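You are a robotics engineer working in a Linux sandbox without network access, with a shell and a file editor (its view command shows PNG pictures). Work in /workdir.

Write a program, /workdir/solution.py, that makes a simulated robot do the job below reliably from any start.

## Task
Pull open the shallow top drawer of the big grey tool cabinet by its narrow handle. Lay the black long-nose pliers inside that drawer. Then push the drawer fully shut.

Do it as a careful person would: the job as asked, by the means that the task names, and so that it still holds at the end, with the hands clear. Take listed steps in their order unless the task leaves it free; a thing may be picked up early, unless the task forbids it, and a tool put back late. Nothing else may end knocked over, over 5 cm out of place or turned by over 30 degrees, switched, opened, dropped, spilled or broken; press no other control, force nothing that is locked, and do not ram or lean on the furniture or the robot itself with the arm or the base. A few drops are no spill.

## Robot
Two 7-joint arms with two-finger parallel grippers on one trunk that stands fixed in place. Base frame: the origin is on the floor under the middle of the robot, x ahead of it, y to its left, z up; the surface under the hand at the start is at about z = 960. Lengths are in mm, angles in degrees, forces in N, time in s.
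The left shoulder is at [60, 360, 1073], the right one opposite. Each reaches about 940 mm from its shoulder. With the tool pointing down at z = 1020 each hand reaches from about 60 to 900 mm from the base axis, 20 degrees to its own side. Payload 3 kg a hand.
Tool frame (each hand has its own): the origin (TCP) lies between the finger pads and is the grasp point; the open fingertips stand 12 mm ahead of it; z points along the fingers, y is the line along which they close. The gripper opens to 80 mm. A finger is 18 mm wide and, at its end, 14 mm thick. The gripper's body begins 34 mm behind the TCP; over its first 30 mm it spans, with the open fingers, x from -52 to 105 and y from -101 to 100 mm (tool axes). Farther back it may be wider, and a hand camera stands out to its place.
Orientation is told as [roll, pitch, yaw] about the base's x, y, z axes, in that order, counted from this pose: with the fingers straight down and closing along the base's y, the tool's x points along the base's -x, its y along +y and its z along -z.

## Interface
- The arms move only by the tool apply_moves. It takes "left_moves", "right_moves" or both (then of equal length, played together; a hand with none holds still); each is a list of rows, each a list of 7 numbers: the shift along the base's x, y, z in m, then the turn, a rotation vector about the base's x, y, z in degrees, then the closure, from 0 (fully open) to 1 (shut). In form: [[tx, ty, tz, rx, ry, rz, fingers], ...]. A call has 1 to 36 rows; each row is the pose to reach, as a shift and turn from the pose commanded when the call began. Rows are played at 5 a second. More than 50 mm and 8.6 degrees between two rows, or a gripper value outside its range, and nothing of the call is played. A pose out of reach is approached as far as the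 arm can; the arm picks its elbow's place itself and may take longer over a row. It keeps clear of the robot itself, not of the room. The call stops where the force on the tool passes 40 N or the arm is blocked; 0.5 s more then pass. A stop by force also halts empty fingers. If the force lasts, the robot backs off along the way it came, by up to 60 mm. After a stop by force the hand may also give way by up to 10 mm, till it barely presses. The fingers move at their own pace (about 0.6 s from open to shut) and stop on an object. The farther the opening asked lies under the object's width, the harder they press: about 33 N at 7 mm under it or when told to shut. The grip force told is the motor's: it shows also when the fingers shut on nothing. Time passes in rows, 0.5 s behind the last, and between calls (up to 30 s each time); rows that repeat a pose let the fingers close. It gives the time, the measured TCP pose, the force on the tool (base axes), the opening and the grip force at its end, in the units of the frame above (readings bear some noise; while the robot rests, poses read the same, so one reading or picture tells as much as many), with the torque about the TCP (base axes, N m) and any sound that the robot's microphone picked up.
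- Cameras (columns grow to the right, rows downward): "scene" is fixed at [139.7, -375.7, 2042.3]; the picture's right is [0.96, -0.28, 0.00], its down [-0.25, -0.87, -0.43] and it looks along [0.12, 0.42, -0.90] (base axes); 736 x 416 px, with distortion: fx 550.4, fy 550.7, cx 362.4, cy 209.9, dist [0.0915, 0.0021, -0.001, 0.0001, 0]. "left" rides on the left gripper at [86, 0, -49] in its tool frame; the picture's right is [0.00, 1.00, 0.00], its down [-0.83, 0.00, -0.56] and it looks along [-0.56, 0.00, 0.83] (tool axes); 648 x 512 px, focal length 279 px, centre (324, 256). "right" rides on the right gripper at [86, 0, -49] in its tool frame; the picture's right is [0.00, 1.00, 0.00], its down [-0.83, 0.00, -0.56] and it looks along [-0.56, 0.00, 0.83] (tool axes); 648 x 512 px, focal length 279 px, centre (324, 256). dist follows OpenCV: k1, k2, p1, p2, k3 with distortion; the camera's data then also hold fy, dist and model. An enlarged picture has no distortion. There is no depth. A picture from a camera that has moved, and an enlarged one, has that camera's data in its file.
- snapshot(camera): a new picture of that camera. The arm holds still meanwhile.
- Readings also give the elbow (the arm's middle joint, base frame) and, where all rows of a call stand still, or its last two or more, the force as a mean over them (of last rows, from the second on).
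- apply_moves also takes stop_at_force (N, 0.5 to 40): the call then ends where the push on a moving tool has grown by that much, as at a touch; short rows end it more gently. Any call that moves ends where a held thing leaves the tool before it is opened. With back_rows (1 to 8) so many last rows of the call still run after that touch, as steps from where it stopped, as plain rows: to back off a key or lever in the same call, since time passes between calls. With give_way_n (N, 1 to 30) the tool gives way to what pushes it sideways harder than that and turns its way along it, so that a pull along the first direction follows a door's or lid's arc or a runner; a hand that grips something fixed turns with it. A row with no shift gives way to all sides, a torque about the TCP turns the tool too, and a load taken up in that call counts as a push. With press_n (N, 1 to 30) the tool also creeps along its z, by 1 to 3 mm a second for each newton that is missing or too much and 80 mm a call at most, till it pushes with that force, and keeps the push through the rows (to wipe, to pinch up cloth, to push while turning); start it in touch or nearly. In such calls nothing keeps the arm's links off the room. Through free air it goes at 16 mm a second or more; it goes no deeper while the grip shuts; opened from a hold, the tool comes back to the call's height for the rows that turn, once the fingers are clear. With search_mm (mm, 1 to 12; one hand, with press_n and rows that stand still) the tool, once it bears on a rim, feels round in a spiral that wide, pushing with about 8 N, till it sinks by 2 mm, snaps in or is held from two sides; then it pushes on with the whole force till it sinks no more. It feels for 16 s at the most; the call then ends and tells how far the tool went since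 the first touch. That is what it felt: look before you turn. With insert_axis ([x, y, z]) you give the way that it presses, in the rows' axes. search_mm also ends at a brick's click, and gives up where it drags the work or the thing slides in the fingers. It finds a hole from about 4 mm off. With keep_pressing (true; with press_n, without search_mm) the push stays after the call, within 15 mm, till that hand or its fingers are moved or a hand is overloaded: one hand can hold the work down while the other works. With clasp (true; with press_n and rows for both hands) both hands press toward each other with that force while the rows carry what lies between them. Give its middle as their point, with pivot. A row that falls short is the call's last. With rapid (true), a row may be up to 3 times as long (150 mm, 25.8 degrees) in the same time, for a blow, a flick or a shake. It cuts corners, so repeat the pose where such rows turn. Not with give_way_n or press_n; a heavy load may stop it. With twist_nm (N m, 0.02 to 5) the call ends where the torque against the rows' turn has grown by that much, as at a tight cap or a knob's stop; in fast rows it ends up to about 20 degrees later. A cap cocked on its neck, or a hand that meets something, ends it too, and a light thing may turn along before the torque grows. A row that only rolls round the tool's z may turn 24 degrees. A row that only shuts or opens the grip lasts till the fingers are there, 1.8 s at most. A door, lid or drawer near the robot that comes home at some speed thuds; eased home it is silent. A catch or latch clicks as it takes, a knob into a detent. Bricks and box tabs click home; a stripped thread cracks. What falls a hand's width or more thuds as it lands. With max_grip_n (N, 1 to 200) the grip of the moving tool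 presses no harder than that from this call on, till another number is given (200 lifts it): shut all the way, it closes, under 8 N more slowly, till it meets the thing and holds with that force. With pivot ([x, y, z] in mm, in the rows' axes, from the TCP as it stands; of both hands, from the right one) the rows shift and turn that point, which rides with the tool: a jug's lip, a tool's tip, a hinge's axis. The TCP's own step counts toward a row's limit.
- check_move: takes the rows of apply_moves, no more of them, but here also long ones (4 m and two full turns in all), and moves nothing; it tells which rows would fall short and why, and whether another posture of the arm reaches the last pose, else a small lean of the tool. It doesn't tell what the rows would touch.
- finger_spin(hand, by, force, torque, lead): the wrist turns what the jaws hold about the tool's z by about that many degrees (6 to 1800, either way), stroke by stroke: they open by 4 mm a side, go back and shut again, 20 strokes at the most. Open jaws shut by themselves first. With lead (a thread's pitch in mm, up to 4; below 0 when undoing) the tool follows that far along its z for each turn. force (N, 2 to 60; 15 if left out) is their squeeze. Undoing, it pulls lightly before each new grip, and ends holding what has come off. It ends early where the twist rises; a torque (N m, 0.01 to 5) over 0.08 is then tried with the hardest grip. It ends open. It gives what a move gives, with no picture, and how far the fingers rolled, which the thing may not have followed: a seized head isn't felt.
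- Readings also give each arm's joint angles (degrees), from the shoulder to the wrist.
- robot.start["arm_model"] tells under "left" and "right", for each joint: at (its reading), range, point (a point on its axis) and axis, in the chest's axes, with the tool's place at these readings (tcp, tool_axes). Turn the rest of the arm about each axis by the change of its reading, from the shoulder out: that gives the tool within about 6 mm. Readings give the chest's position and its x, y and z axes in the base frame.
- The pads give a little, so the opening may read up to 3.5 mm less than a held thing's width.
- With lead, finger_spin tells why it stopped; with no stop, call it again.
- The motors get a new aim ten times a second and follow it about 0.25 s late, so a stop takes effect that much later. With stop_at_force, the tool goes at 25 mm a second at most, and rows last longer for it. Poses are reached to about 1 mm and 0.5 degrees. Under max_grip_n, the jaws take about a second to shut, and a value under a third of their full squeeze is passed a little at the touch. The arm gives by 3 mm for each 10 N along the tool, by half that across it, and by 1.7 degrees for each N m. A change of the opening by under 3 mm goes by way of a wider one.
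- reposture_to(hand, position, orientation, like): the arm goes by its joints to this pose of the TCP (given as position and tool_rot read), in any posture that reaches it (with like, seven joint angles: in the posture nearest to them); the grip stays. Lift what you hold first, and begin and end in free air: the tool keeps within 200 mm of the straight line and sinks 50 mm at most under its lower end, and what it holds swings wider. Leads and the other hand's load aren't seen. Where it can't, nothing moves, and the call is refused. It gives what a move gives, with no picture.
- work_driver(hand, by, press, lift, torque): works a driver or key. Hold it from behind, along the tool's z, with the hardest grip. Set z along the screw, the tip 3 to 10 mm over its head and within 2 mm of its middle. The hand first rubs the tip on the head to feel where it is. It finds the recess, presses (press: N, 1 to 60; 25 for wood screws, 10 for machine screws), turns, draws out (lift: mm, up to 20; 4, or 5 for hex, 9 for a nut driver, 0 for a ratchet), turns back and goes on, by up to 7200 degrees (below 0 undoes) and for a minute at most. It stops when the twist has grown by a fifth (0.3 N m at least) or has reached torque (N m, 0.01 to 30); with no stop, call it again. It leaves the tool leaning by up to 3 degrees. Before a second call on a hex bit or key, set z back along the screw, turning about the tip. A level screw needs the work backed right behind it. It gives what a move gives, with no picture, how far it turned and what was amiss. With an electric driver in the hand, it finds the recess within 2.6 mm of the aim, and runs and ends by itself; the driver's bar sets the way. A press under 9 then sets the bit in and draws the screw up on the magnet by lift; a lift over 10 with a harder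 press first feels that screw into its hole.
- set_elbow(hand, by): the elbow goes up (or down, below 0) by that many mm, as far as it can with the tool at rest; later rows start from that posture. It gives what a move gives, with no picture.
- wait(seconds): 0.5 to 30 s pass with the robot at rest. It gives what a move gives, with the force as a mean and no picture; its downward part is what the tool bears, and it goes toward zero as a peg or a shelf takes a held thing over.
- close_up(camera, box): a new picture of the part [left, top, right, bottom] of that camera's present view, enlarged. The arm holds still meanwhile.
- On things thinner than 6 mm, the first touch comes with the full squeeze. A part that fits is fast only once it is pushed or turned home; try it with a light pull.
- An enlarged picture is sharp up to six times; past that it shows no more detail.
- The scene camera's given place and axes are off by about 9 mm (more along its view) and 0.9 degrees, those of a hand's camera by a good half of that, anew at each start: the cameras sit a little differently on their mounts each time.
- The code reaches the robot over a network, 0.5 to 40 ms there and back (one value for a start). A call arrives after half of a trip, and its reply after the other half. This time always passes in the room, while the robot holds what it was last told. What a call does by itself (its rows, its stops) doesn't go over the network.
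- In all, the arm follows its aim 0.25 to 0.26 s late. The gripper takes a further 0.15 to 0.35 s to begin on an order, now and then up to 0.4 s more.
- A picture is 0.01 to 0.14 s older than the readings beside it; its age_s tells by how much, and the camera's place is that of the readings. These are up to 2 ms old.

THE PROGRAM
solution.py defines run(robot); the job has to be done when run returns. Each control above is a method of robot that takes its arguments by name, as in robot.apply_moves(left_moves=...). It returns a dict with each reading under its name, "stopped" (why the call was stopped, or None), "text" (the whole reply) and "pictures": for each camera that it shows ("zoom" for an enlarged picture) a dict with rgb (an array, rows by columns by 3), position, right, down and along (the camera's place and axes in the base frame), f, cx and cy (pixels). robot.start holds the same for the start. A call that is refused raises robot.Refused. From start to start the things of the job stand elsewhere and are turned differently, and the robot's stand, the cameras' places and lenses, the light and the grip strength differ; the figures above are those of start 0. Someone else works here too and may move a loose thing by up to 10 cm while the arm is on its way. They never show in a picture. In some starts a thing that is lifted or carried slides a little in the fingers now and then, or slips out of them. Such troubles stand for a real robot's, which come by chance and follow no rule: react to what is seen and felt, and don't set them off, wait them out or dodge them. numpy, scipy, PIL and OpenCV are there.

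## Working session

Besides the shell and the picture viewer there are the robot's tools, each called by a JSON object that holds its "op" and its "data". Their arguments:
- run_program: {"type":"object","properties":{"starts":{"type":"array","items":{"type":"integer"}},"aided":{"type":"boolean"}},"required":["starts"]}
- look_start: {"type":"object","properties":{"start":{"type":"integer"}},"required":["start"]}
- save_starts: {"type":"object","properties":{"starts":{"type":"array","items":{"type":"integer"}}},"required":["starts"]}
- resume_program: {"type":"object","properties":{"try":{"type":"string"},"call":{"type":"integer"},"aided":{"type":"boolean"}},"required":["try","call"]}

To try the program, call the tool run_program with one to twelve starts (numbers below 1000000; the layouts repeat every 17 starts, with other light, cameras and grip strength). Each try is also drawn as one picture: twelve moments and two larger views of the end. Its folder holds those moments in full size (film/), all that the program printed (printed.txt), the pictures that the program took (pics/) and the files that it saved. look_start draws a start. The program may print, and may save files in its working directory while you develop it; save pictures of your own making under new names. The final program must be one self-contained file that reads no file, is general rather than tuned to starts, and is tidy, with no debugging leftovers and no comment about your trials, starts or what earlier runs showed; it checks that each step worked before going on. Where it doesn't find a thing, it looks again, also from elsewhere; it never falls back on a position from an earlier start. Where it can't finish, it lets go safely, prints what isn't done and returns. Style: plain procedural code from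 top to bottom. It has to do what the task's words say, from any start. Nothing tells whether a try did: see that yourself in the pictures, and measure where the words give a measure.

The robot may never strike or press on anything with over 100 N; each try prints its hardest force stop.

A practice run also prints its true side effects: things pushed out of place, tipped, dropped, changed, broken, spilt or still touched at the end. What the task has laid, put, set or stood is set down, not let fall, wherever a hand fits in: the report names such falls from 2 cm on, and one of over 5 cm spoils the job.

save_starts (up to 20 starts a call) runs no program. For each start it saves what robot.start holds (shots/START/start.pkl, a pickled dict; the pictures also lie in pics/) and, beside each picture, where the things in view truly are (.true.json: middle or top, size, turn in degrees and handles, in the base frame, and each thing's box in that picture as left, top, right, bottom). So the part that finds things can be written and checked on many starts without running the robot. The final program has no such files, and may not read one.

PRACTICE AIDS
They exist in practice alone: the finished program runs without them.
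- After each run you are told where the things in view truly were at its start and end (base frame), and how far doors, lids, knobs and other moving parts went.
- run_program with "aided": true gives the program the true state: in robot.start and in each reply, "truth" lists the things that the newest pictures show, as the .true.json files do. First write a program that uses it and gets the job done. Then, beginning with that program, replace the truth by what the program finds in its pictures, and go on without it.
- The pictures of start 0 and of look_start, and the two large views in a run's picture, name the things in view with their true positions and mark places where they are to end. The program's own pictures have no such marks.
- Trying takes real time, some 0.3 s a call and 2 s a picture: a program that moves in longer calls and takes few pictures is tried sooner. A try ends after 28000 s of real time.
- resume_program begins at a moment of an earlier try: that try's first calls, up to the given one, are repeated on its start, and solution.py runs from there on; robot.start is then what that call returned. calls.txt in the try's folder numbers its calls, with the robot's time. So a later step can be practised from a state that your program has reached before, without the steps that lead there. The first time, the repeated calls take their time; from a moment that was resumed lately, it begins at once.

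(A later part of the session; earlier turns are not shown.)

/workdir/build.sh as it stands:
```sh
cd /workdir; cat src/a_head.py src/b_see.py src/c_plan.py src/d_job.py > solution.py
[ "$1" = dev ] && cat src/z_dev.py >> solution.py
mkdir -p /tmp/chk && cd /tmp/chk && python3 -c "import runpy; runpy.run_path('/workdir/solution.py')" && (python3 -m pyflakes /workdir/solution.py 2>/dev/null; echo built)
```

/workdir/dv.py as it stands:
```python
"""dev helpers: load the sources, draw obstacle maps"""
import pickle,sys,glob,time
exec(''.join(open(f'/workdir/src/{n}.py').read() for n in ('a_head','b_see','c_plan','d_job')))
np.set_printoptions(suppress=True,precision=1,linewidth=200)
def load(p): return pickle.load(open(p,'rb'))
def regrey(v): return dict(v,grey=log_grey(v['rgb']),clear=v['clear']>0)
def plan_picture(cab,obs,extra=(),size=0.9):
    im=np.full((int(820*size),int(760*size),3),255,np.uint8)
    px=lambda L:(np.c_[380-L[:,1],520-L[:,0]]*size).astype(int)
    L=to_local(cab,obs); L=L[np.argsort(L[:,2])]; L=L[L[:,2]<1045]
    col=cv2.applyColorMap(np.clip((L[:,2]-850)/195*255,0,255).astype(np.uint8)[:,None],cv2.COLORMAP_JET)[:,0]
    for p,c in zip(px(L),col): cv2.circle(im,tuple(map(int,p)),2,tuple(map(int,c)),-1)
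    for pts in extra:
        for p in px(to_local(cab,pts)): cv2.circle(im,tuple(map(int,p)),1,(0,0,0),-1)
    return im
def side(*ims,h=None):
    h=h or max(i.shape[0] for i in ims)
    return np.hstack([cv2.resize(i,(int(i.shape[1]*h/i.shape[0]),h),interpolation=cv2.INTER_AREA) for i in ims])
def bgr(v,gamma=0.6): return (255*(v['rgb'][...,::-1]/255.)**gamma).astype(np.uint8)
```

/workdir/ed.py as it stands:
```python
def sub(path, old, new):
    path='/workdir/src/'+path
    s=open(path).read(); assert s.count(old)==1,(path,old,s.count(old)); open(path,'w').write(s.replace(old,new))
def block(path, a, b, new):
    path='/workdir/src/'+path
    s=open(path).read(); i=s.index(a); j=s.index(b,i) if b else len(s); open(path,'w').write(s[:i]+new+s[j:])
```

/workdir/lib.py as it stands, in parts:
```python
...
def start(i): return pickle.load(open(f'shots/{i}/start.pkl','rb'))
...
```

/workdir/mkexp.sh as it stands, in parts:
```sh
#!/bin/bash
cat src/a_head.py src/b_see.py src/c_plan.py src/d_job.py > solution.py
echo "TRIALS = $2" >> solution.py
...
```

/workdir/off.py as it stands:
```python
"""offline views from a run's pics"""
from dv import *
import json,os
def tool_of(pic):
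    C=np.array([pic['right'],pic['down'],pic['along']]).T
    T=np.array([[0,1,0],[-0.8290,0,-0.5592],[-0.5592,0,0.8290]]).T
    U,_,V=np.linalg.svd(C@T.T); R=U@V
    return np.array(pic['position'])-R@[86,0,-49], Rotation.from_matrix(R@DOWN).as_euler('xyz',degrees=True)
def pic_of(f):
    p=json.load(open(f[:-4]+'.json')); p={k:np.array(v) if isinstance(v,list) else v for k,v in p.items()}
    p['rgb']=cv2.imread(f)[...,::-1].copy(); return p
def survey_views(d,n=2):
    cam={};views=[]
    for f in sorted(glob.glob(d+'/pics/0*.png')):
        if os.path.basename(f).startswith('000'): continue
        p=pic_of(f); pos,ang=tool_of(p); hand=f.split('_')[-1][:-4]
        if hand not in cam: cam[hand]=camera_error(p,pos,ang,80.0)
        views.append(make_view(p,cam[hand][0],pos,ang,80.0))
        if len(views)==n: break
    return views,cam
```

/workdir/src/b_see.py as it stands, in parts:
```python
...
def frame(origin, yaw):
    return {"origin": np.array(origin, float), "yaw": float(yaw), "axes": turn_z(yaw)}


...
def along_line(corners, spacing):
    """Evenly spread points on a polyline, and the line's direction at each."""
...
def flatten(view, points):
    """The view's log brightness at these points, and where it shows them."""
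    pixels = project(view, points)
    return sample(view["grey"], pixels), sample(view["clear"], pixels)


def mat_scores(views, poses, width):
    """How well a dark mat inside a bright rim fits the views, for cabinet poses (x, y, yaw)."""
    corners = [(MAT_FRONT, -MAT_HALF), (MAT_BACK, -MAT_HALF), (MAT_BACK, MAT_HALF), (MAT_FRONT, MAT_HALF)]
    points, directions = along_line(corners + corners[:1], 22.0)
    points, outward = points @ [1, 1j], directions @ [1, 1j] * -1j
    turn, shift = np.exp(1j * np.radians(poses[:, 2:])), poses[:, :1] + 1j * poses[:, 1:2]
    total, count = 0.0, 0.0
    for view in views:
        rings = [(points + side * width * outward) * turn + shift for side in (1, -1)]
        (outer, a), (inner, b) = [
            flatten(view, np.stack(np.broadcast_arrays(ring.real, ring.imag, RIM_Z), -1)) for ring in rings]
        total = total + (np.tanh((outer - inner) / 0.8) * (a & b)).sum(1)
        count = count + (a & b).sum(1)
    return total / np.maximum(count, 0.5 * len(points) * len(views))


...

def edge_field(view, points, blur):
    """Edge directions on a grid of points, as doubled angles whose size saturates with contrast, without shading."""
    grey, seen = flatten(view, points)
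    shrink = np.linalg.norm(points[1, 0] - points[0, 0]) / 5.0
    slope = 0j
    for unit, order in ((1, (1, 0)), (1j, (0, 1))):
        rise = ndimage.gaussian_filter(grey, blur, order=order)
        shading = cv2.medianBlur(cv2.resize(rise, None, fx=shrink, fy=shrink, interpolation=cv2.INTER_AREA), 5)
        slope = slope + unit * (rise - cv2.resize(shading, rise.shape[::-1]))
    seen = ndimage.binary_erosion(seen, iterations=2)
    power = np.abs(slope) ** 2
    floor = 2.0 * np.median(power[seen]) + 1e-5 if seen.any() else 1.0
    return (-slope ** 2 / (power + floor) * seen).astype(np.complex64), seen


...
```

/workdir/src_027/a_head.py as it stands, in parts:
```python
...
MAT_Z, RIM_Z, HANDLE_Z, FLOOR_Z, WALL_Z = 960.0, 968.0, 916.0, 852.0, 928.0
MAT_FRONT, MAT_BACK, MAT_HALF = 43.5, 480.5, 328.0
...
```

```bash
cd /workdir && python3 - <<'E'
from ed import *
block("b_see.py", "def mat_scores(", "def edge_field(", '''def mat_scores(view, poses, width):
    """How well a dark mat inside a bright rim fits the view, for cabinet poses (x, y, yaw)."""
    corners = [(MAT_FRONT, -MAT_HALF), (MAT_BACK, -MAT_HALF), (MAT_BACK, MAT_HALF), (MAT_FRONT, MAT_HALF)]
    points, directions = along_line(corners + corners[:1], 22.0)
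    points, outward = points @ [1, 1j], directions @ [1, 1j] * -1j
    turn, shift = np.exp(1j * np.radians(poses[:, 2:])), poses[:, :1] + 1j * poses[:, 1:2]
    rings = [(points + side * width * outward) * turn + shift for side in (1, -1)]
    (outer, a), (inner, b) = [
        flatten(view, np.stack(np.broadcast_arrays(ring.real, ring.imag, RIM_Z), -1)) for ring in rings]
    return (np.tanh((outer - inner) / 0.8) * (a & b)).sum(1) / np.maximum((a & b).sum(1), 0.7 * len(points))


def refine_mat(view, guess):
    """The cabinet pose near a guess that fits the view best, followed by its score."""
    steps = np.array(list(itertools.product(range(-4, 5), repeat=3))) * [1, 1, 1 / 6]
    for spacing, width in ((5.0, 8.0), (2.0, 4.0), (0.6, 2.5)):
        scores = mat_scores(view, guess + spacing * steps, width)
        guess = guess + spacing * steps[scores.argmax()]
    return *guess, scores.max()


def find_cabinet(views):
    """The cabinet's frame from the mat on its top, or None. Each view is fitted alone, as the cameras' errors differ."""
    coarse = np.array(list(itertools.product(range(300, 800, 16), range(-700, 700, 16), range(-24, 25, 4))), float)
    scores = np.mean([np.concatenate([mat_scores(view, part, 14.0) for part in np.array_split(coarse, 8)])
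                      for view in views], axis=0)
    fits = np.array([refine_mat(view, coarse[scores.argmax()]) for view in views])
    fits = fits[fits[:, 3] > 0.6 * fits[:, 3].max()]
    if scores.max() < 0.4 or len(fits) < 2:
        return None
    x, y, yaw, _ = fits.mean(0)
    return frame([x, y, 0.0], yaw)


''')
E
cat > t14.py <<'E'
from off import *
import re
truth={}
for k in range(17):
    t=json.load(open(glob.glob(f'shots/{k}/pics/*scene.true.json')[0])) if glob.glob(f'shots/{k}/pics/*scene.true.json') else None
    t=t if isinstance(t,list) else t.get('things',t)
    d=[x for x in t if x['name']=='top tool cabinet drawer'][0]; truth[k]=np.array(d['centre'][:2])-[165.5,0]
seen=set()
for d in sorted(glob.glob('runs/0*_start*')):
    s=int(d.split('start')[1]); r=int(d[5:8])
    if r<15 or s in seen or not os.path.exists(d+'/pics/002_right.png') and not os.path.exists(d+'/pics/002_left.png'): continue
    views,cam=survey_views(d,2)
    if len(views)<2: continue
    seen.add(s)
    coarse = np.array(list(itertools.product(range(300, 800, 16), range(-700, 700, 16), range(-24, 25, 4))), float)
    scores = np.mean([np.concatenate([mat_scores(view, part, 14.0) for part in np.array_split(coarse, 8)]) for view in views], axis=0)
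    T=truth[s%17]; far=np.linalg.norm(coarse[:,:2]-T,axis=1)>60
    fits = np.array([refine_mat(view, coarse[scores.argmax()]) for view in views])
    c=find_cabinet(views)
    print(d[5:], f"coarse {scores.max():.2f} far {scores[far].max():.2f} fine {np.round(fits[:,3],2).tolist()} cal {[round(v[1],2) for v in cam.values()]}", *(fits[:,:3]-[*T,0]), '=>', c and (c['origin'][:2]-T, round(c['yaw'],1)),flush=True)
E
ls shots/0 shots/0/pics; timeout 560 python3 t14.py
```

```text
shots/0:
pics
start.pkl

shots/0/pics:
000_left.json
000_left.png
000_left.true.json
000_right.json
000_right.png
000_right.true.json
000_scene.json
000_scene.png
000_scene.true.json
015_start0 coarse 0.71 far 0.41 fine [0.68, 0.57] cal [0.68, 0.72] [-6.5 -4.8  0.6] [-3.7 -0.8  0.3] => (array([-5.1, -2.8]), 0.5)
015_start2 coarse 0.76 far 0.43 fine [0.54, 0.59] cal [0.7, 0.73] [-2.9  1.6  0.6] [-2.3  2.6 -0.1] => (array([-2.6,  2.1]), 0.2)
015_start3 coarse 0.67 far 0.39 fine [0.49, 0.5] cal [0.66, 0.7] [-2.1  3.6 -0.1] [0.7 6.8 0. ] => (array([-0.7,  5.2]), -0.1)
017_start4 coarse 0.73 far 0.41 fine [0.5, 0.49] cal [0.72, 0.68] [-0.1 -3.   0.4] [-2.1 -1.   0.1] => (array([-1.1, -2. ]), 0.3)
017_start5 coarse 0.74 far 0.40 fine [0.56, 0.52] cal [0.64, 0.73] [-2.5  2.  -0.4] [-1.3 -0.8  0. ] => (array([-1.9,  0.6]), -0.2)
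017_start6 coarse 0.67 far 0.38 fine [0.55, 0.49] cal [0.55, 0.7] [-5.1  9.4 -1.2] [ 1.9  4.6 -0.1] => (array([-1.6,  7. ]), -0.7)
017_start7 coarse 0.69 far 0.38 fine [0.45, 0.72] cal [0.72, 0.75] [1.9 7.4 0.1] [3.1 5.8 0.1] => (array([2.5, 6.6]), 0.1)
021_start109 coarse 0.71 far 0.41 fine [0.46, 0.6] cal [0.72, 0.68] [ 1.9 -2.4 -0.4] [ 5.5 -2.4  0. ] => (array([ 3.7, -2.4]), -0.2)
021_start110 coarse 0.67 far 0.42 fine [0.59, 0.49] cal [0.66, 0.72] [ 0.1 -3.4 -0.2] [-0.9  4.2  0.4] => (array([-0.4,  0.4]), 0.1)
021_start111 coarse 0.69 far 0.38 fine [0.57, 0.5] cal [0.69, 0.74] [-0.9 -2.2 -0.2] [-2.5 -0.8 -0.2] => (array([-1.7, -1.5]), -0.2)
021_start112 coarse 0.66 far 0.40 fine [0.47, 0.53] cal [0.69, 0.67] [-8.9  1.  -0.4] [-0.5  5.4 -0.2] => (array([-4.7,  3.2]), -0.3)
021_start113 coarse 0.72 far 0.45 fine [0.53, 0.6] cal [0.68, 0.73] [-4.7 -1.8 -0.1] [-5.1 -0.2 -0.1] => (array([-4.9, -1. ]), -0.1)
021_start114 coarse 0.68 far 0.40 fine [0.58, 0.57] cal [0.7, 0.64] [-1.7 -4.   0.1] [-8.1  7.2 -0.5] => (array([-4.9,  1.6]), -0.2)
021_start115 coarse 0.68 far 0.47 fine [0.53, 0.56] cal [0.67, 0.74] [ -3.3 -10.6   0.1] [-4.3  1.2  0.3] => (array([-3.8, -4.7]), 0.2)
021_start116 coarse 0.65 far 0.38 fine [0.44, 0.48] cal [0.74, 0.61] [-0.1  5.2 -0.4] [-1.7 11.4 -0.7] => (array([-0.9,  8.3]), -0.5)
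021_start117 coarse 0.70 far 0.40 fine [0.66, 0.54] cal [0.7, 0.54] [-5.7 -2.4  0.7] [-1.9  7.4 -0.8] => (array([-3.8,  2.5]), -0.0)
021_start118 coarse 0.67 far 0.36 fine [0.55, 0.65] cal [0.71, 0.7] [-4.3 -4.4 -0.4] [4.7 0.2 0.4] => (array([ 0.2, -2.1]), 0.0)
024_start119 coarse 0.71 far 0.40 fine [0.63, 0.49] cal [0.68, 0.76] [-4.3 -3.  -0.1] [-1.3  5.8 -0.1] => (array([-2.8,  1.4]), -0.1)
024_start120 coarse 0.74 far 0.47 fine [0.67, 0.6] cal [0.72, 0.72] [ 0.5 -2.6 -0.7] [-4.3 -0.8 -0.3] => (array([-1.9, -1.7]), -0.5)
024_start121 coarse 0.69 far 0.38 fine [0.41, 0.54] cal [0.64, 0.72] [-4.5  4.4  0.2] [-7.9  0.6 -0.2] => (array([-6.2,  2.5]), 0.0)
024_start122 coarse 0.72 far 0.40 fine [0.63, 0.46] cal [0.69, 0.73] [-4.5 -0.6 -0.1] [-1.1  3.6 -0.3] => (array([-2.8,  1.5]), -0.2)
024_start123 coarse 0.72 far 0.44 fine [0.47, 0.61] cal [0.75, 0.76] [-0.7 -3.4  0.2] [ 0.7  3.6 -0.1] => (array([0. , 0.1]), 0.0)
024_start124 coarse 0.71 far 0.40 fine [0.62, 0.51] cal [0.74, 0.63] [-2.7  2.   0.2] [-2.5  6.  -0.5] => (array([-2.6,  4. ]), -0.2)
024_start126 coarse 0.67 far 0.38 fine [0.47, 0.55] cal [0.71, 0.68] [-2.1  2.   0.2] [-6.9  3.4 -0.3] => (array([-4.5,  2.7]), -0.1)
024_start134 coarse 0.74 far 0.42 fine [0.53, 0.5] cal [0.63, 0.62] [-3.3  0.   0.2] [-4.9 -3.  -0.1] => (array([-4.1, -1.5]), 0.1)
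025_start1 coarse 0.72 far 0.44 fine [0.58, 0.64] cal [0.7, 0.69] [-5.9 -2.2 -0.2] [-7.3  1.8 -0.3] => (array([-6.6, -0.2]), -0.3)
025_start10 coarse 0.70 far 0.44 fine [0.64, 0.46] cal [0.71, 0.62] [-4.3 -1.6 -0.2] [-8.3 -4.4  0.1] => (array([-6.3, -3. ]), -0.1)
025_start11 coarse 0.72 far 0.49 fine [0.61, 0.61] cal [0.65, 0.72] [-3.3 -5.6  0.7] [-2.7  2.6  0.1] => (array([-3. , -1.5]), 0.4)
025_start12 coarse 0.72 far 0.44 fine [0.47, 0.5] cal [0.7, 0.7] [-0.3  1.2  0.5] [-4.1 -3.  -0.7] => (array([-2.2, -0.9]), -0.1)
025_start13 coarse 0.73 far 0.46 fine [0.57, 0.47] cal [0.62, 0.74] [-1.1  1.8 -0.7] [-1.7  2.6 -0.2] => (array([-1.4,  2.2]), -0.5)
025_start14 coarse 0.65 far 0.38 fine [0.43, 0.51] cal [0.67, 0.68] [ 2.1  5.6 -0.2] [-3.1 -2.8 -0.7] => (array([-0.5,  1.4]), -0.4)
025_start15 coarse 0.73 far 0.42 fine [0.59, 0.63] cal [0.66, 0.67] [-3.7 -3.   0.4] [-6.5  2.6 -0.4] => (array([-5.1, -0.2]), 0.0)
025_start16 coarse 0.73 far 0.38 fine [0.48, 0.47] cal [0.72, 0.64] [-2.1  0.   0.3] [-5.9  0.6 -0.4] => (array([-4. ,  0.3]), -0.0)
025_start18 coarse 0.71 far 0.45 fine [0.51, 0.56] cal [0.73, 0.56] [-2.3 -4.4  0.7] [-4.9 -5.4  0.3] => (array([-3.6, -4.9]), 0.5)
025_start8 coarse 0.73 far 0.40 fine [0.6, 0.61] cal [0.67, 0.73] [-2.1 -3.   0.4] [-1.3  1.4 -0.1] => (array([-1.7, -0.8]), 0.2)
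025_start9 coarse 0.71 far 0.36 fine [0.54, 0.52] cal [0.65, 0.61] [-0.5 -2.  -0.4] [ 1.5 -0.2  0.4] => (array([ 0.5, -1.1]), -0.0)
028_start200 coarse 0.71 far 0.43 fine [0.48, 0.57] cal [0.68, 0.74] [-2.7  2.6  0.3] [-7.5  6.6  0.1] => (array([-5.1,  4.6]), 0.2)
028_start201 coarse 0.72 far 0.40 fine [0.65, 0.49] cal [0.71, 0.67] [-4.1  0.2 -0.3] [ 1.5  0.2 -0. ] => (array([-1.3,  0.2]), -0.2)
028_start202 coarse 0.76 far 0.44 fine [0.63, 0.52] cal [0.7, 0.68] [-4.9 -0.6  0.2] [-2.9 -2.2  0.2] => (array([-3.9, -1.4]), 0.2)
028_start203 coarse 0.62 far 0.35 fine [0.39, 0.49] cal [0.68, 0.64] [-6.3 -4.6 -0.5] [2.3 3.4 0.2] => (array([-2. , -0.6]), -0.2)
028_start204 coarse 0.72 far 0.41 fine [0.55, 0.57] cal [0.55, 0.72] [ 0.3  2.6 -0.3] [-3.7  0.  -0.3] => (array([-1.7,  1.3]), -0.3)
028_start205 coarse 0.71 far 0.45 fine [0.51, 0.59] cal [0.7, 0.62] [ 0.3 -3.2  0.5] [-2.1  5.8 -0.5] => (array([-0.9,  1.3]), 0.0)
028_start206 coarse 0.67 far 0.38 fine [0.5, 0.52] cal [0.68, 0.7] [-9.5  5.4 -0.5] [-0.3  0.4 -0.1] => (array([-4.9,  2.9]), -0.3)
028_start207 coarse 0.65 far 0.37 fine [0.58, 0.49] cal [0.54, 0.73] [  0.7 -10.4   1.2] [-0.1  2.2  0. ] => (array([ 0.3, -4.1]), 0.6)
028_start208 coarse 0.72 far 0.41 fine [0.53, 0.49] cal [0.59, 0.66] [ 1.3 -7.   0.6] [ 3.1 -3.  -0.2] => (array([ 2.2, -5. ]), 0.2)
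028_start209 coarse 0.67 far 0.37 fine [0.52, 0.47] cal [0.62, 0.7] [-3.9 -3.   0.1] [-4.5  2.8  0.2] => (array([-4.2, -0.1]), 0.1)
028_start210 coarse 0.71 far 0.40 fine [0.64, 0.47] cal [0.69, 0.71] [-2.3  3.8 -0.4] [-1.5  1.6 -0.4] => (array([-1.9,  2.7]), -0.4)
028_start211 coarse 0.71 far 0.42 fine [0.65, 0.53] cal [0.74, 0.64] [-3.5 -0.8  0. ] [-7.7  5.  -0.5] => (array([-5.6,  2.1]), -0.3)
```

View /workdir/runs/028_start206/film.png

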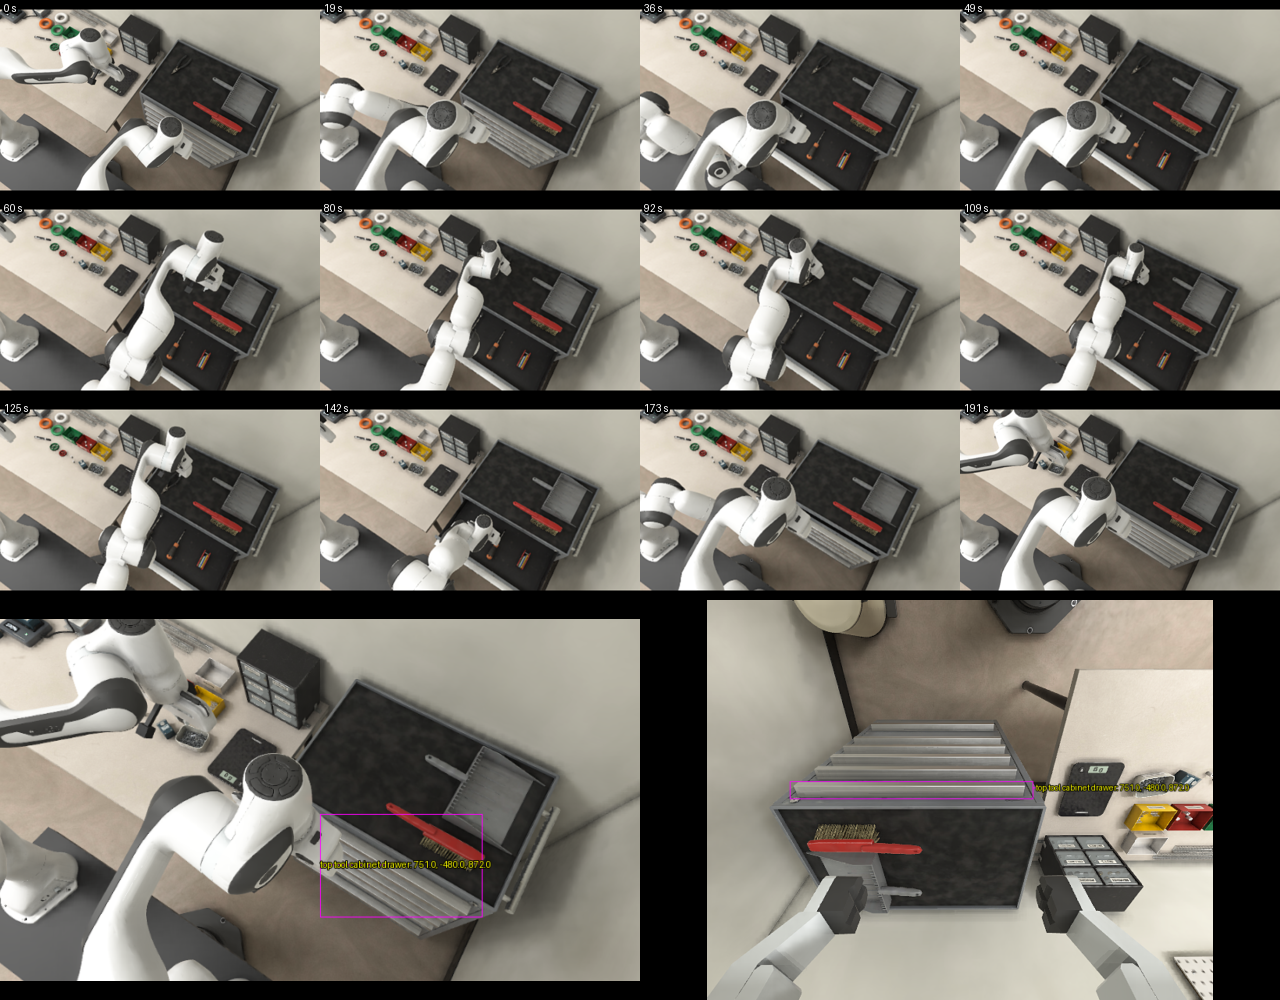

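```bash
cd /workdir; cat runs/028_start206/calls.txt | tr '\n' ';'; ./build.sh dev; cat lg.sh; cat st.sh
```

```text
1 2.0 s apply_moves;2 2.1 s snapshot;3 4.1 s apply_moves;4 4.1 s snapshot;5 11.4 s apply_moves;6 16.3 s apply_moves;7 19.4 s apply_moves;8 23.1 s apply_moves;9 23.8 s apply_moves;10 25.1 s apply_moves;11 26.8 s apply_moves;12 28.7 s apply_moves;13 30.2 s apply_moves;14 34.7 s apply_moves;15 36.5 s apply_moves;16 37.4 s apply_moves;17 42.1 s apply_moves;18 46.0 s apply_moves;19 49.3 s apply_moves;20 51.2 s apply_moves;21 51.2 s snapshot;22 53.1 s apply_moves;23 53.1 s snapshot;24 55.0 s apply_moves;25 55.0 s snapshot;26 60.3 s apply_moves;27 60.3 s snapshot;28 65.8 s apply_moves;29 65.9 s snapshot;30 74.6 s apply_moves;31 76.1 s apply_moves;32 77.4 s apply_moves;33 77.4 s snapshot;34 79.0 s apply_moves;35 79.9 s apply_moves;36 81.4 s apply_moves;37 83.7 s apply_moves;38 83.7 s snapshot;39 85.6 s apply_moves;40 88.1 s apply_moves;41 89.0 s apply_moves;42 90.1 s apply_moves;43 91.6 s apply_moves;44 93.5 s apply_moves;45 93.5 s snapshot;46 94.8 s apply_moves;47 94.9 s snapshot;48 96.6 s apply_moves;49 96.6 s snapshot;50 101.3 s apply_moves;51 102.6 s apply_moves;52 102.6 s snapshot;53 104.2 s apply_moves;54 105.1 s apply_moves;55 106.7 s apply_moves;56 108.9 s apply_moves;57 108.9 s snapshot;58 110.4 s apply_moves;59 113.1 s apply_moves;60 115.3 s apply_moves;61 116.6 s apply_moves;62 116.7 s snapshot;63 117.9 s apply_moves;64 117.9 s snapshot;65 120.4 s apply_moves;66 120.4 s snapshot;67 125.5 s apply_moves;68 127.4 s apply_moves;69 127.4 s snapshot;70 129.0 s apply_moves;71 129.9 s apply_moves;72 131.4 s apply_moves;73 133.5 s apply_moves;74 133.5 s snapshot;75 135.6 s apply_moves;76 139.8 s apply_moves;77 141.5 s apply_moves;78 143.8 s apply_moves;79 144.9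 s apply_moves;80 146.0 s apply_moves;81 148.1 s apply_moves;82 149.1 s apply_moves;83 149.2 s snapshot;84 151.8 s apply_moves;85 155.2 s apply_moves;86 160.6 s apply_moves;87 164.3 s apply_moves;88 167.4 s apply_moves;89 168.5 s apply_moves;90 173.2 s apply_moves;91 178.0 s apply_moves;92 179.0 s apply_moves;93 181.3 s apply_moves;94 183.0 s apply_moves;95 187.8 s apply_moves;96 191.2 s apply_moves;built
#!/bin/bash
# lg.sh run [from-pattern]: condensed log
grep -v -e 'search_mat' -e 'search_drawer' -e 'standing_on' -e 'lying_in' -e crossing runs/$1/log.txt | sed -e 's/ q\[[^]]*\]//' -e 's/the force on the tool changed by as much as was asked.*/TOUCH/' -e 's/; the commanded pose.*//' | cut -c1-${2:-170}
#!/bin/bash
# st.sh prefix: one line per try
for d in runs/$1_*; do
  echo "$(basename $d): $(grep -h -e '^\*plan_drag' -e '^\*lifting_grasps -> \[{' -e '^\*take_pliers -> None' -e 'lay_in_drawer' -e '^\*find_pliers' -e '^\*search_drawer' $d/log.txt | sed -E -e 's/^\*find_pliers -> \[\{origin:\[ *([-0-9]+)[.0-9]* +([-0-9]+)[.0-9]* +([0-9]+)[^]]*\], yaw:([-0-9]+).*score:([.0-9]+).*/(\1,\2,\3,\4 \5)/' -e 's/^\*plan_drag -> None/NOPLAN/' -e 's/^\*plan_drag -> \{cost:([.0-9]+), hand:(.).*spot:\[([-0-9]+).*stance:\[([-0-9]+), ([-0-9]+).*/D\2\3r\4p\5/' -e 's/^\*lifting_grasps -> \[\{cost:[.0-9]+, hand:(.)[a-z]*, spot:\[([-0-9]+).*/L\1\2/' -e 's/.*take_pliers.*/x/' -e 's/.*lay_in_drawer -> True/laid/' -e 's/.*lay_in_drawer -> False/SLIP/' -e 's/^\*search_drawer.*score:([.0-9]+).*/\1/' | tr '\n' ' ')"
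done
```

{"op": "run_program", "data": {"starts": [206,203], "aided": true}}

```text
start 206: the program ran to its end; ended at 238 s after 117 calls; force stops 0; side effects: none; picture: runs/029_start206/film.png
truly, at the start (base frame, mm): top tool cabinet drawer middle [751.0, -480.0, 872.0], slid to 0.0 (shut 0.0, open 375.0); long-nose pliers middle [916.0, -246.0, 966.0], turned 170.0 degrees; hand brush middle [710.0, -588.0, 999.0], turned -90.0 degrees; parts scale tare button middle [624.0, 45.0, 759.0], slid to -0.0 (shut 0.0, open 2.0)
truly, at the end (base frame, mm): top tool cabinet drawer middle [751.0, -480.0, 872.0], slid to -0.0 (shut 0.0, open 375.0); long-nose pliers middle [797.0, -387.0, 858.0], turned 179.0 degrees
truly, parts that move: top tool cabinet drawer slides from 0 (shut) to 375 (open) mm: 0 at the start, 0 to 287.8 on the way, -0 at the end; parts scale tare button slides from 0 (shut) to 2 (open) mm: -0 at the start, -0 to -0 on the way, -0 at the end; second tool cabinet drawer slides from 0 (shut) to 375 (open) mm: 0 at the start, 0 to 0 on the way, 0 at the end; pliers handle turns from 0 (shut) to 30 (open) degrees: -0 at the start, -0 to 4.4 on the way, -0 at the end; third tool cabinet drawer slides from 0 (shut) to 375 (open) mm: 0 at the start, 0 to 0 on the way, 0 at the end; fourth tool cabinet drawer slides from 0 (shut) to 375 (open) mm: 0 at the start, 0 to 0 on the way, 0 at the end; top right small parts cabinet drawer slides from 0 (shut) to 117 (open) mm: 0 at the start, 0 to 0 on the way, 0 at the end; light switch rocker turns from -7 (shut) to 7 (open) degrees: 7 at the start, 7 to 7 on the way, 7 at the end
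Done: the pliers lie in the top drawer and it is shut.

start 203: the program ran to its end; ended at 205 s after 101 calls; force stops 0; side effects: none; picture: runs/029_start203/film.png
truly, at the start (base frame, mm): top tool cabinet drawer middle [751.0, -130.0, 872.0], slid to 0.0 (shut 0.0, open 375.0); long-nose pliers middle [732.0, 104.0, 966.0], turned 22.0 degrees; hand brush middle [710.0, -139.0, 999.0], turned -90.0 degrees; dustpan middle [910.0, -189.0, 992.0], turned -90.0 degrees; pliers handle middle [716.0, 121.0, 966.0], turned to -0.0 degrees (shut 0.0, open 30.0); second tool cabinet drawer middle [751.0, -130.0, 779.0], slid to 0.0 (shut 0.0, open 375.0)
truly, at the end (base frame, mm): top tool cabinet drawer middle [751.0, -130.0, 872.0], slid to -0.0 (shut 0.0, open 375.0); long-nose pliers middle [782.0, -42.0, 858.0], turned -178.0 degrees; hand brush middle [710.0, -139.0, 999.0], turned -90.0 degrees
truly, parts that move: top tool cabinet drawer slides from 0 (shut) to 375 (open) mm: 0 at the start, 0 to 288.6 on the way, -0 at the end; pliers handle turns from 0 (shut) to 30 (open) degrees: -0 at the start, -0 to 1.2 on the way, 1.2 at the end; second tool cabinet drawer slides from 0 (shut) to 375 (open) mm: 0 at the start, 0 to 0 on the way, 0 at the end; third tool cabinet drawer slides from 0 (shut) to 375 (open) mm: 0 at the start, 0 to 0 on the way, 0 at the end; fourth tool cabinet drawer slides from 0 (shut) to 375 (open) mm: 0 at the start, 0 to 0 on the way, 0 at the end; light switch rocker turns from -7 (shut) to 7 (open) degrees: 7 at the start, 7 to 7 on the way, 7 at the end; top right small parts cabinet drawer slides from 0 (shut) to 117 (open) mm: 0 at the start, 0 to 0 on the way, 0 at the end; parts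 scale tare button slides from 0 (shut) to 2 (open) mm: -0 at the start, -0 to -0 on the way, -0 at the end
The pliers slipped out of the fingers; looking for them.
Done: the pliers lie in the top drawer and it is shut.
```

```bash
cd /workdir && ./st.sh 029; cat runs/029_start206/calls.txt | head -3; ./lg.sh 029_start206 200 | sed -n '28,140p' | grep -v "lifting_grasps -> \[\]" | head -120
```

```text
029_start203: (765,123,966,21 0.86) Ll-41 SLIP (612,68,966,-165 0.84) Dl-88r0p0 (688,90,966,-169 0.89) Ll-56 laid 0.69 
029_start206: (878,-250,966,169 0.79) Dr6r0p-18 (773,-251,966,169 0.83) Lr-41 x (820,-205,966,149 0.79) Dr6r0p-10 (776,-207,966,149 0.82) Lr-41 laid 0.76 
1 2.0 s apply_moves
2 2.0 s snapshot
3 4.1 s apply_moves
  #truth [916.0, -246.0, 966.0] yaw 170.0 tilt 0 pivot [877.0, -248.0, 960.0] open -0.0
      54.6 r n6 [760.6, -291.5, 1188.5] [0.1, -0.2, 0.1] F[-0.4, -0.2, -0.2] g80.0 
  #truth [916.0, -246.0, 966.0] yaw 170.0 tilt 0 pivot [877.0, -248.0, 960.0] open -0.0
*find_pliers -> [{origin:[ 878.4 -250.6  966.5], yaw:169.43, spread:0.00, score:0.79}, right, [view, view, view]]
      59.4 r n4 [703.6, -424.6, 1231.3] [0.3, 7.8, 0.4] F[0.1, 0.1, -0.1] g80.0 
  #truth [916.0, -246.0, 966.0] yaw 170.0 tilt 0 pivot [877.0, -248.0, 960.0] open -0.0
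      64.3 r n21 [833.5, -313.7, 1169.9] [-0.4, 15.0, 159.8] F[0.2, 1.2, -1.4] g80.0 
  #truth [916.0, -246.0, 966.0] yaw 170.0 tilt 0 pivot [877.0, -248.0, 960.0] open -0.0
*plan_drag -> {cost:0.49, hand:right, spot:[6, 0, 0, 23, 0.00], stance:[0, -18, 180], gap:43, position:[ 872.5 -249.5  974.2], angles:[  0.  -18.  -10.6], goal:{origin:[ 773.4 -250.6  966.5], yaw:169.
      74.0 r n21 [833.1, -266.6, 1137.6] [0.0, -11.6, 21.9] F[0.6, -0.3, 0.4] g80.0 
      76.3 r n5 [856.0, -252.0, 1128.0] [0.0, -18.1, -10.6] F[0.0, 0.2, 0.2] g80.0 
      78.2 r n3 [871.3, -249.2, 1050.0] [-0.1, -17.8, -10.6] F[0.2, -0.6, -0.5] g80.0 
  #truth [916.0, -246.0, 966.0] yaw 170.0 tilt 0 pivot [877.0, -248.0, 960.0] open -0.0
  *search_pliers -> {origin:[ 879.3 -249.2  966.5], yaw:169.31, spread:0.59, score:0.86}
      79.9 r n4 [873.4, -247.4, 1020.7] [-0.1, -17.8, -10.6] F[0.5, -0.8, 0.5] g42.9 
      80.8 r n2 [875.1, -249.6, 1009.8] [-0.1, -17.9, -10.6] F[-0.5, 0.1, 0.5] g42.9 
      82.3 r n5 [875.3, -248.6, 986.6] [-0.1, -17.8, -10.6] F[0.8, 0.3, 0.8] g42.9 
      84.5 r n10 [875.0, -249.5, 974.5] [-0.1, -17.8, -10.6] F[0.6, -0.3, -0.1] g43.0 ["stopped in row 9 (right hand): TOUCH
  *feel_down -> 0.31
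  #truth [916.0, -246.0, 966.0] yaw 170.0 tilt 0 pivot [877.0, -248.0, 960.0] open -0.0
  *refine_pliers -> {origin:[ 885.7 -250.2  966.5], yaw:169.27, spread:2.61, score:0.70}
      86.4 r n3 [874.9, -249.1, 974.5] [-0.1, -17.8, -10.6] F[-1.2, 0.5, -0.2] g22.7 
*take_pliers -> {origin:[ 879.3 -249.2  966.5], yaw:169.31, spread:0.00, score:0.86}
      88.9 r n10 [770.6, -248.8, 975.6] [-0.1, -17.9, -10.7] F[-0.4, -0.6, -1.4] g22.7 
      90.0 r n1 [770.5, -248.6, 975.8] [-0.1, -17.8, -10.7] F[0.3, 0.3, 0.5] g36.7 
      91.2 r n3 [770.3, -248.7, 1006.7] [0.0, -17.8, -10.7] F[-0.4, -0.4, 0.1] g36.7 
      92.7 r n5 [770.6, -249.4, 1129.6] [0.0, -17.8, -10.6] F[-0.4, -0.4, 0.2] g80.1 
      94.6 r n7 [519.0, -277.2, 1148.8] [0.2, 9.5, -0.1] F[0.5, 0.2, -0.2] g80.1 
  #truth [812.0, -247.0, 966.0] yaw 169.0 tilt 0 pivot [773.0, -249.0, 960.0] open 0.0
      96.5 r n3 [584.4, -192.0, 1187.4] [0.1, 0.4, 0.1] F[-0.5, -0.4, 0.2] g80.1 
  #truth [812.0, -247.0, 966.0] yaw 169.0 tilt 0 pivot [773.0, -249.0, 960.0] open 0.0
      99.0 r n6 [760.2, -283.6, 1192.5] [0.0, 0.0, -0.3] F[-0.1, 0.2, -0.4] g80.1 
  #truth [812.0, -247.0, 966.0] yaw 169.0 tilt 0 pivot [773.0, -249.0, 960.0] open 0.0
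*find_pliers -> [{origin:[ 773.8 -251.2  966.5], yaw:169.01, spread:0.27, score:0.83}, right, [view, view, view]]
*lifting_grasps -> [{cost:0.35, hand:right, spot:[-41, 0, 0, 51, 0.00], stance:[0, 0, 180], gap:71, position:[ 814. -259.  972.], angles:[  0.   0. -11.]}, {cost:0.72, hand:right, spot:[-36, 0, 0, 49,
      105.7 r n2 [788.0, -260.7, 1130.1] [-0.4, -0.2, -10.6] F[-0.3, -0.3, -1.0] g80.1 
      106.9 r n3 [812.7, -258.6, 1048.2] [0.2, 0.1, -11.1] F[1.1, -0.1, -0.3] g80.1 
  #truth [812.0, -247.0, 966.0] yaw 169.0 tilt 0 pivot [773.0, -249.0, 960.0] open 0.0
  *search_pliers -> {origin:[ 774.  -249.5  966.5], yaw:168.98, spread:0.00, score:0.89}
      109.4 r n4 [812.6, -257.0, 1015.2] [0.2, 0.1, -11.1] F[0.1, 0.4, -0.2] g70.9 
      110.3 r n2 [814.2, -257.9, 1005.3] [0.2, 0.1, -11.1] F[-0.3, -0.1, 0.5] g70.9 
      111.9 r n5 [815.0, -257.4, 984.2] [0.2, 0.0, -11.1] F[0.3, 0.2, 0.4] g70.9 
      112.9 r n10 [815.7, -256.8, 982.6] [0.2, 0.1, -11.1] F[0.0, 0.3, 1.1] g70.8 ["stopped in row 3 (right hand): TOUCH
  *feel_down -> 10.60
*take_pliers -> None
      114.5 r n5 [814.3, -255.2, 1119.0] [0.1, 0.0, -11.1] F[0.1, 0.2, 0.1] g79.9 ['right hand out of reach, approached as far as the arm can: row 5 (row 5: the arm is stretched; short by 11.0 mm and 
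      117.7 r n8 [520.4, -276.6, 1150.2] [-0.1, 10.2, -0.1] F[0.4, -0.4, -0.7] g79.9 
  #truth [857.0, -216.0, 966.0] yaw 151.0 tilt 0 pivot [819.0, -205.0, 960.0] open 4.4
      119.6 r n3 [581.0, -197.5, 1190.2] [-0.1, 0.0, 0.3] F[0.1, 0.3, -0.2] g79.9 
  #truth [857.0, -216.0, 966.0] yaw 151.0 tilt 0 pivot [819.0, -205.0, 960.0] open 4.4
      121.4 r n6 [760.7, -283.2, 1191.7] [0.2, -0.3, -0.2] F[-0.4, 0.0, 0.9] g79.9 
  #truth [857.0, -216.0, 966.0] yaw 151.0 tilt 0 pivot [819.0, -205.0, 960.0] open 4.4
*find_pliers -> [{origin:[ 820.5 -205.1  966.5], yaw:149.53, spread:4.62, score:0.79}, right, [view, view, view]]
      128.6 r n4 [708.8, -385.6, 1229.1] [0.1, 7.9, 0.2] F[-0.1, -0.4, 0.4] g79.9 
  #truth [857.0, -216.0, 966.0] yaw 151.0 tilt 0 pivot [819.0, -205.0, 960.0] open 4.4
      133.3 r n21 [828.9, -272.5, 1169.8] [-0.2, 15.3, 160.0] F[0.3, 0.7, 0.1] g79.9 
  #truth [857.0, -216.0, 966.0] yaw 151.0 tilt 0 pivot [819.0, -205.0, 960.0] open 4.4
*plan_drag -> {cost:0.30, hand:right, spot:[6, 0, 0, 23, 0.00], stance:[0, -10, 180], gap:43, position:[ 815.4 -202.   973.4], angles:[  0.  -10.  -30.5], goal:{origin:[ 775.5 -205.1  966.5], yaw:149.
      141.2 r n21 [794.5, -222.6, 1139.3] [0.1, -4.3, 11.8] F[0.5, 0.9, -0.4] g79.9 
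      143.1 r n6 [808.1, -204.0, 1129.5] [0.1, -9.9, -30.8] F[0.0, -0.8, -0.4] g79.9 
      144.2 r n3 [814.8, -201.5, 1046.9] [-0.3, -10.2, -30.2] F[0.7, 0.2, 0.3] g79.9 
  #truth [857.0, -216.0, 966.0] yaw 151.0 tilt 0 pivot [819.0, -205.0, 960.0] open 4.4
  *search_pliers -> {origin:[ 820.9 -207.   966.5], yaw:149.17, spread:5.26, score:0.87}
      146.9 r n4 [816.5, -203.6, 1021.0] [0.4, -10.0, -30.8] F[0.2, -0.8, 0.6] g43.0 
      147.8 r n2 [815.9, -204.6, 1011.5] [0.3, -10.0, -30.8] F[0.1, 0.1, 0.1] g43.0 
      149.6 r n6 [815.9, -203.5, 984.4] [0.4, -10.0, -30.8] F[-0.3, -0.7, 0.2] g43.0 
      151.8 r n9 [815.9, -203.5, 973.8] [0.3, -9.9, -30.8] F[0.9, 0.6, 0.6] g43.0 ["stopped in row 9 (right hand): TOUCH
  *feel_down -> 0.42
  #truth [857.0, -216.0, 966.0] yaw 151.0 tilt 0 pivot [819.0, -205.0, 960.0] open 4.4
  *refine_pliers -> {origin:[ 820.7 -206.4  966.5], yaw:148.96, spread:4.93, score:0.66}
      153.6 r n3 [815.4, -203.8, 974.2] [0.3, -9.9, -30.8] F[0.4, 1.1, 0.4] g22.5 
*take_pliers -> {origin:[ 820.9 -207.   966.5], yaw:149.17, spread:0.00, score:0.87}
      155.1 r n5 [770.9, -203.4, 975.0] [0.3, -10.0, -30.8] F[0.1, 0.5, -0.2] g22.5 
      156.2 r n1 [771.0, -203.5, 975.2] [0.3, -10.0, -30.8] F[-0.2, 0.3, -0.5] g36.5 
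      157.3 r n3 [770.6, -202.6, 1004.9] [0.3, -10.0, -30.8] F[-0.1, -0.5, -0.5] g36.5 
      158.9 r n5 [771.3, -206.4, 1130.3] [0.2, -9.9, -30.8] F[0.1, -0.6, -0.5] g79.8 
      161.5 r n7 [519.4, -272.7, 1149.0] [-0.1, 10.1, -0.2] F[-0.6, -0.2, -0.2] g79.8 
  #truth [812.0, -217.0, 966.0] yaw 150.0 tilt 0 pivot [775.0, -206.0, 960.0] open -0.0
      163.6 r n4 [575.4, -156.2, 1189.8] [0.1, -0.2, -0.1] F[0.4, 0.6, 0.1] g79.8 
  #truth [812.0, -217.0, 966.0] yaw 150.0 tilt 0 pivot [775.0, -206.0, 960.0] open -0.0
      166.1 r n6 [755.6, -242.4, 1191.4] [0.1, 0.0, 0.0] F[-0.2, -0.1, 0.9] g79.8 
  #truth [812.0, -217.0, 966.0] yaw 150.0 tilt 0 pivot [775.0, -206.0, 960.0] open -0.0
*find_pliers -> [{origin:[ 776.1 -207.6  966.5], yaw:149.55, spread:1.20, score:0.82}, right, [view, view, view]]
*lifting_grasps -> [{cost:0.50, hand:right, spot:[-41, 0, 0, 51, 0.00], stance:[0, 0, 180], gap:71, position:[ 811.4 -228.4  972. ], angles:[  0.    0.  -30.5]}, {cost:0.80, hand:right, spot:[-41, 0, 
      172.9 r n4 [781.9, -233.3, 1129.2] [0.0, 0.2, -30.5] F[0.6, -0.5, 0.5] g79.8 
      174.2 r n3 [812.6, -229.3, 1049.1] [-0.4, -0.1, -30.3] F[-0.1, -1.0, -0.1] g79.8 
  #truth [812.0, -217.0, 966.0] yaw 150.0 tilt 0 pivot [775.0, -206.0, 960.0] open -0.0
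  *search_pliers -> {origin:[ 775.6 -206.5  966.5], yaw:149.30, spread:0.00, score:0.88}
      176.1 r n5 [809.7, -227.1, 1016.2] [0.0, -0.2, -30.8] F[-0.6, -0.4, 0.0] g70.6 
      177.0 r n2 [811.9, -227.4, 1006.1] [0.0, -0.2, -30.8] F[0.1, -0.8, -0.2] g70.6 
      178.5 r n5 [812.7, -227.1, 983.7] [0.0, -0.2, -30.8] F[-0.3, -0.1, 0.2] g70.6 
      180.7 r n9 [812.1, -227.4, 972.2] [0.0, -0.2, -30.8] F[-0.5, -1.6, 0.1] g70.6 ["stopped in row 9 (right hand): TOUCH
  *feel_down -> 0.20
  #truth [812.0, -217.0, 966.0] yaw 150.0 tilt 0 pivot [775.0, -206.0, 960.0] open -0.0
  *refine_pliers -> {origin:[ 777.5 -206.7  966.5], yaw:149.23, spread:1.15, score:0.85}
      182.8 r n3 [812.1, -227.4, 972.2] [0.0, -0.2, -30.8] F[0.5, 0.6, 0.3] g51.5 
*take_pliers -> {origin:[ 775.6 -206.5  966.5], yaw:149.30, spread:0.00, score:0.88}
  *plan_laying -> [[ 505.1 -396.6  864.2], [ 0.   0.  -0.3]]
  *plan_carry -> [[[ 812.1 -227.4 1000.2], [  0.   -0.2 -30.8]], [[ 590.1 -356.9 1000.2], [0.00, 0.00, -0.33]], [[ 505.1 -396.6 1000.2], [ 0.   0.  -0.3]]]
      187.2 r n18 [504.4, -396.1, 905.7] [0.1, 0.2, -0.2] F[-1.0, -0.1, -2.5] g47.8 
      188.9 r n6 [504.4, -396.5, 876.5] [0.1, 0.2, -0.2] F[1.2, -0.4, -1.1] g47.8 
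      191.0 r n10 [505.3, -396.2, 864.9] [0.0, 0.1, -0.2] F[-0.2, -0.6, 0.0] g47.8 ["stopped in row 8 (right hand): TOUCH
  *feel_down -> 0.70
      191.9 r n1 [504.5, -396.8, 865.0] [0.0, 0.1, -0.2] F[-0.3, 0.8, 0.2] g61.7 
      193.8 r n3 [505.6, -398.2, 894.6] [0.0, 0.2, -0.2] F[0.2, 0.1, -0.4] g61.7 
*lay_in_drawer -> True
      195.9 r n8 [505.3, -398.7, 1130.4] [0.0, 0.1, -0.2] F[-0.5, 0.4, -0.8] g79.8 
      196.9 r n2 [519.1, -398.0, 1149.4] [0.1, 10.0, -0.3] F[-0.3, 0.2, 0.3] g79.8 
  #truth [508.0, -387.0, 858.0] yaw 179.0 tilt 0 pivot [470.0, -396.0, 853.0] open -0.0
```

```bash
cd /workdir && cat runs/028_start206/solution.py src/z_dev.py > solution.py && mkdir -p /tmp/chk && cd /tmp/chk && python3 -c "import runpy; runpy.run_path('/workdir/solution.py')" && echo ok
```

```text
ok
```

{"op": "run_program", "data": {"starts": [206], "aided": true}}

```text
start 206: the program ran to its end; ended at 167 s after 79 calls; force stops 0; side effects: none; picture: runs/030_start206/film.png
truly, at the start (base frame, mm): top tool cabinet drawer middle [751.0, -480.0, 872.0], slid to 0.0 (shut 0.0, open 375.0); long-nose pliers middle [916.0, -246.0, 966.0], turned 170.0 degrees; hand brush middle [710.0, -588.0, 999.0], turned -90.0 degrees; parts scale tare button middle [624.0, 45.0, 759.0], slid to -0.0 (shut 0.0, open 2.0)
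truly, at the end (base frame, mm): top tool cabinet drawer middle [751.0, -480.0, 872.0], slid to -0.0 (shut 0.0, open 375.0); long-nose pliers middle [785.0, -379.0, 858.0], turned 179.0 degrees
truly, parts that move: top tool cabinet drawer slides from 0 (shut) to 375 (open) mm: 0 at the start, 0 to 287.1 on the way, -0 at the end; parts scale tare button slides from 0 (shut) to 2 (open) mm: -0 at the start, -0 to -0 on the way, -0 at the end; second tool cabinet drawer slides from 0 (shut) to 375 (open) mm: 0 at the start, 0 to 0 on the way, 0 at the end; pliers handle turns from 0 (shut) to 30 (open) degrees: -0 at the start, -0 to -0 on the way, -0 at the end; third tool cabinet drawer slides from 0 (shut) to 375 (open) mm: 0 at the start, 0 to 0 on the way, 0 at the end; fourth tool cabinet drawer slides from 0 (shut) to 375 (open) mm: 0 at the start, 0 to 0 on the way, 0 at the end; top right small parts cabinet drawer slides from 0 (shut) to 117 (open) mm: 0 at the start, 0 to 0 on the way, 0 at the end; light switch rocker turns from -7 (shut) to 7 (open) degrees: 7 at the start, 7 to 7 on the way, 7 at the end
Done: the pliers lie in the top drawer and it is shut.
```

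```bash
cd /workdir && cat > solution.py <<'E'
def run(robot):
    print(robot.start["text"][:900])
E
ls runs/028_start206/pics/*.png | xargs -n1 basename | tr '\n' ' '
```

```text
000_left.png 000_right.png 000_scene.png 002_left.png 004_right.png 028_right.png 030_right.png 033_right.png 036_right.png 039_right.png 044_right.png 050_right.png 059_right.png 061_right.png 063_right.png 068_right.png 074_right.png 080_right.png 082_right.png 084_right.png 088_right.png 094_right.png 105_right.png 
```

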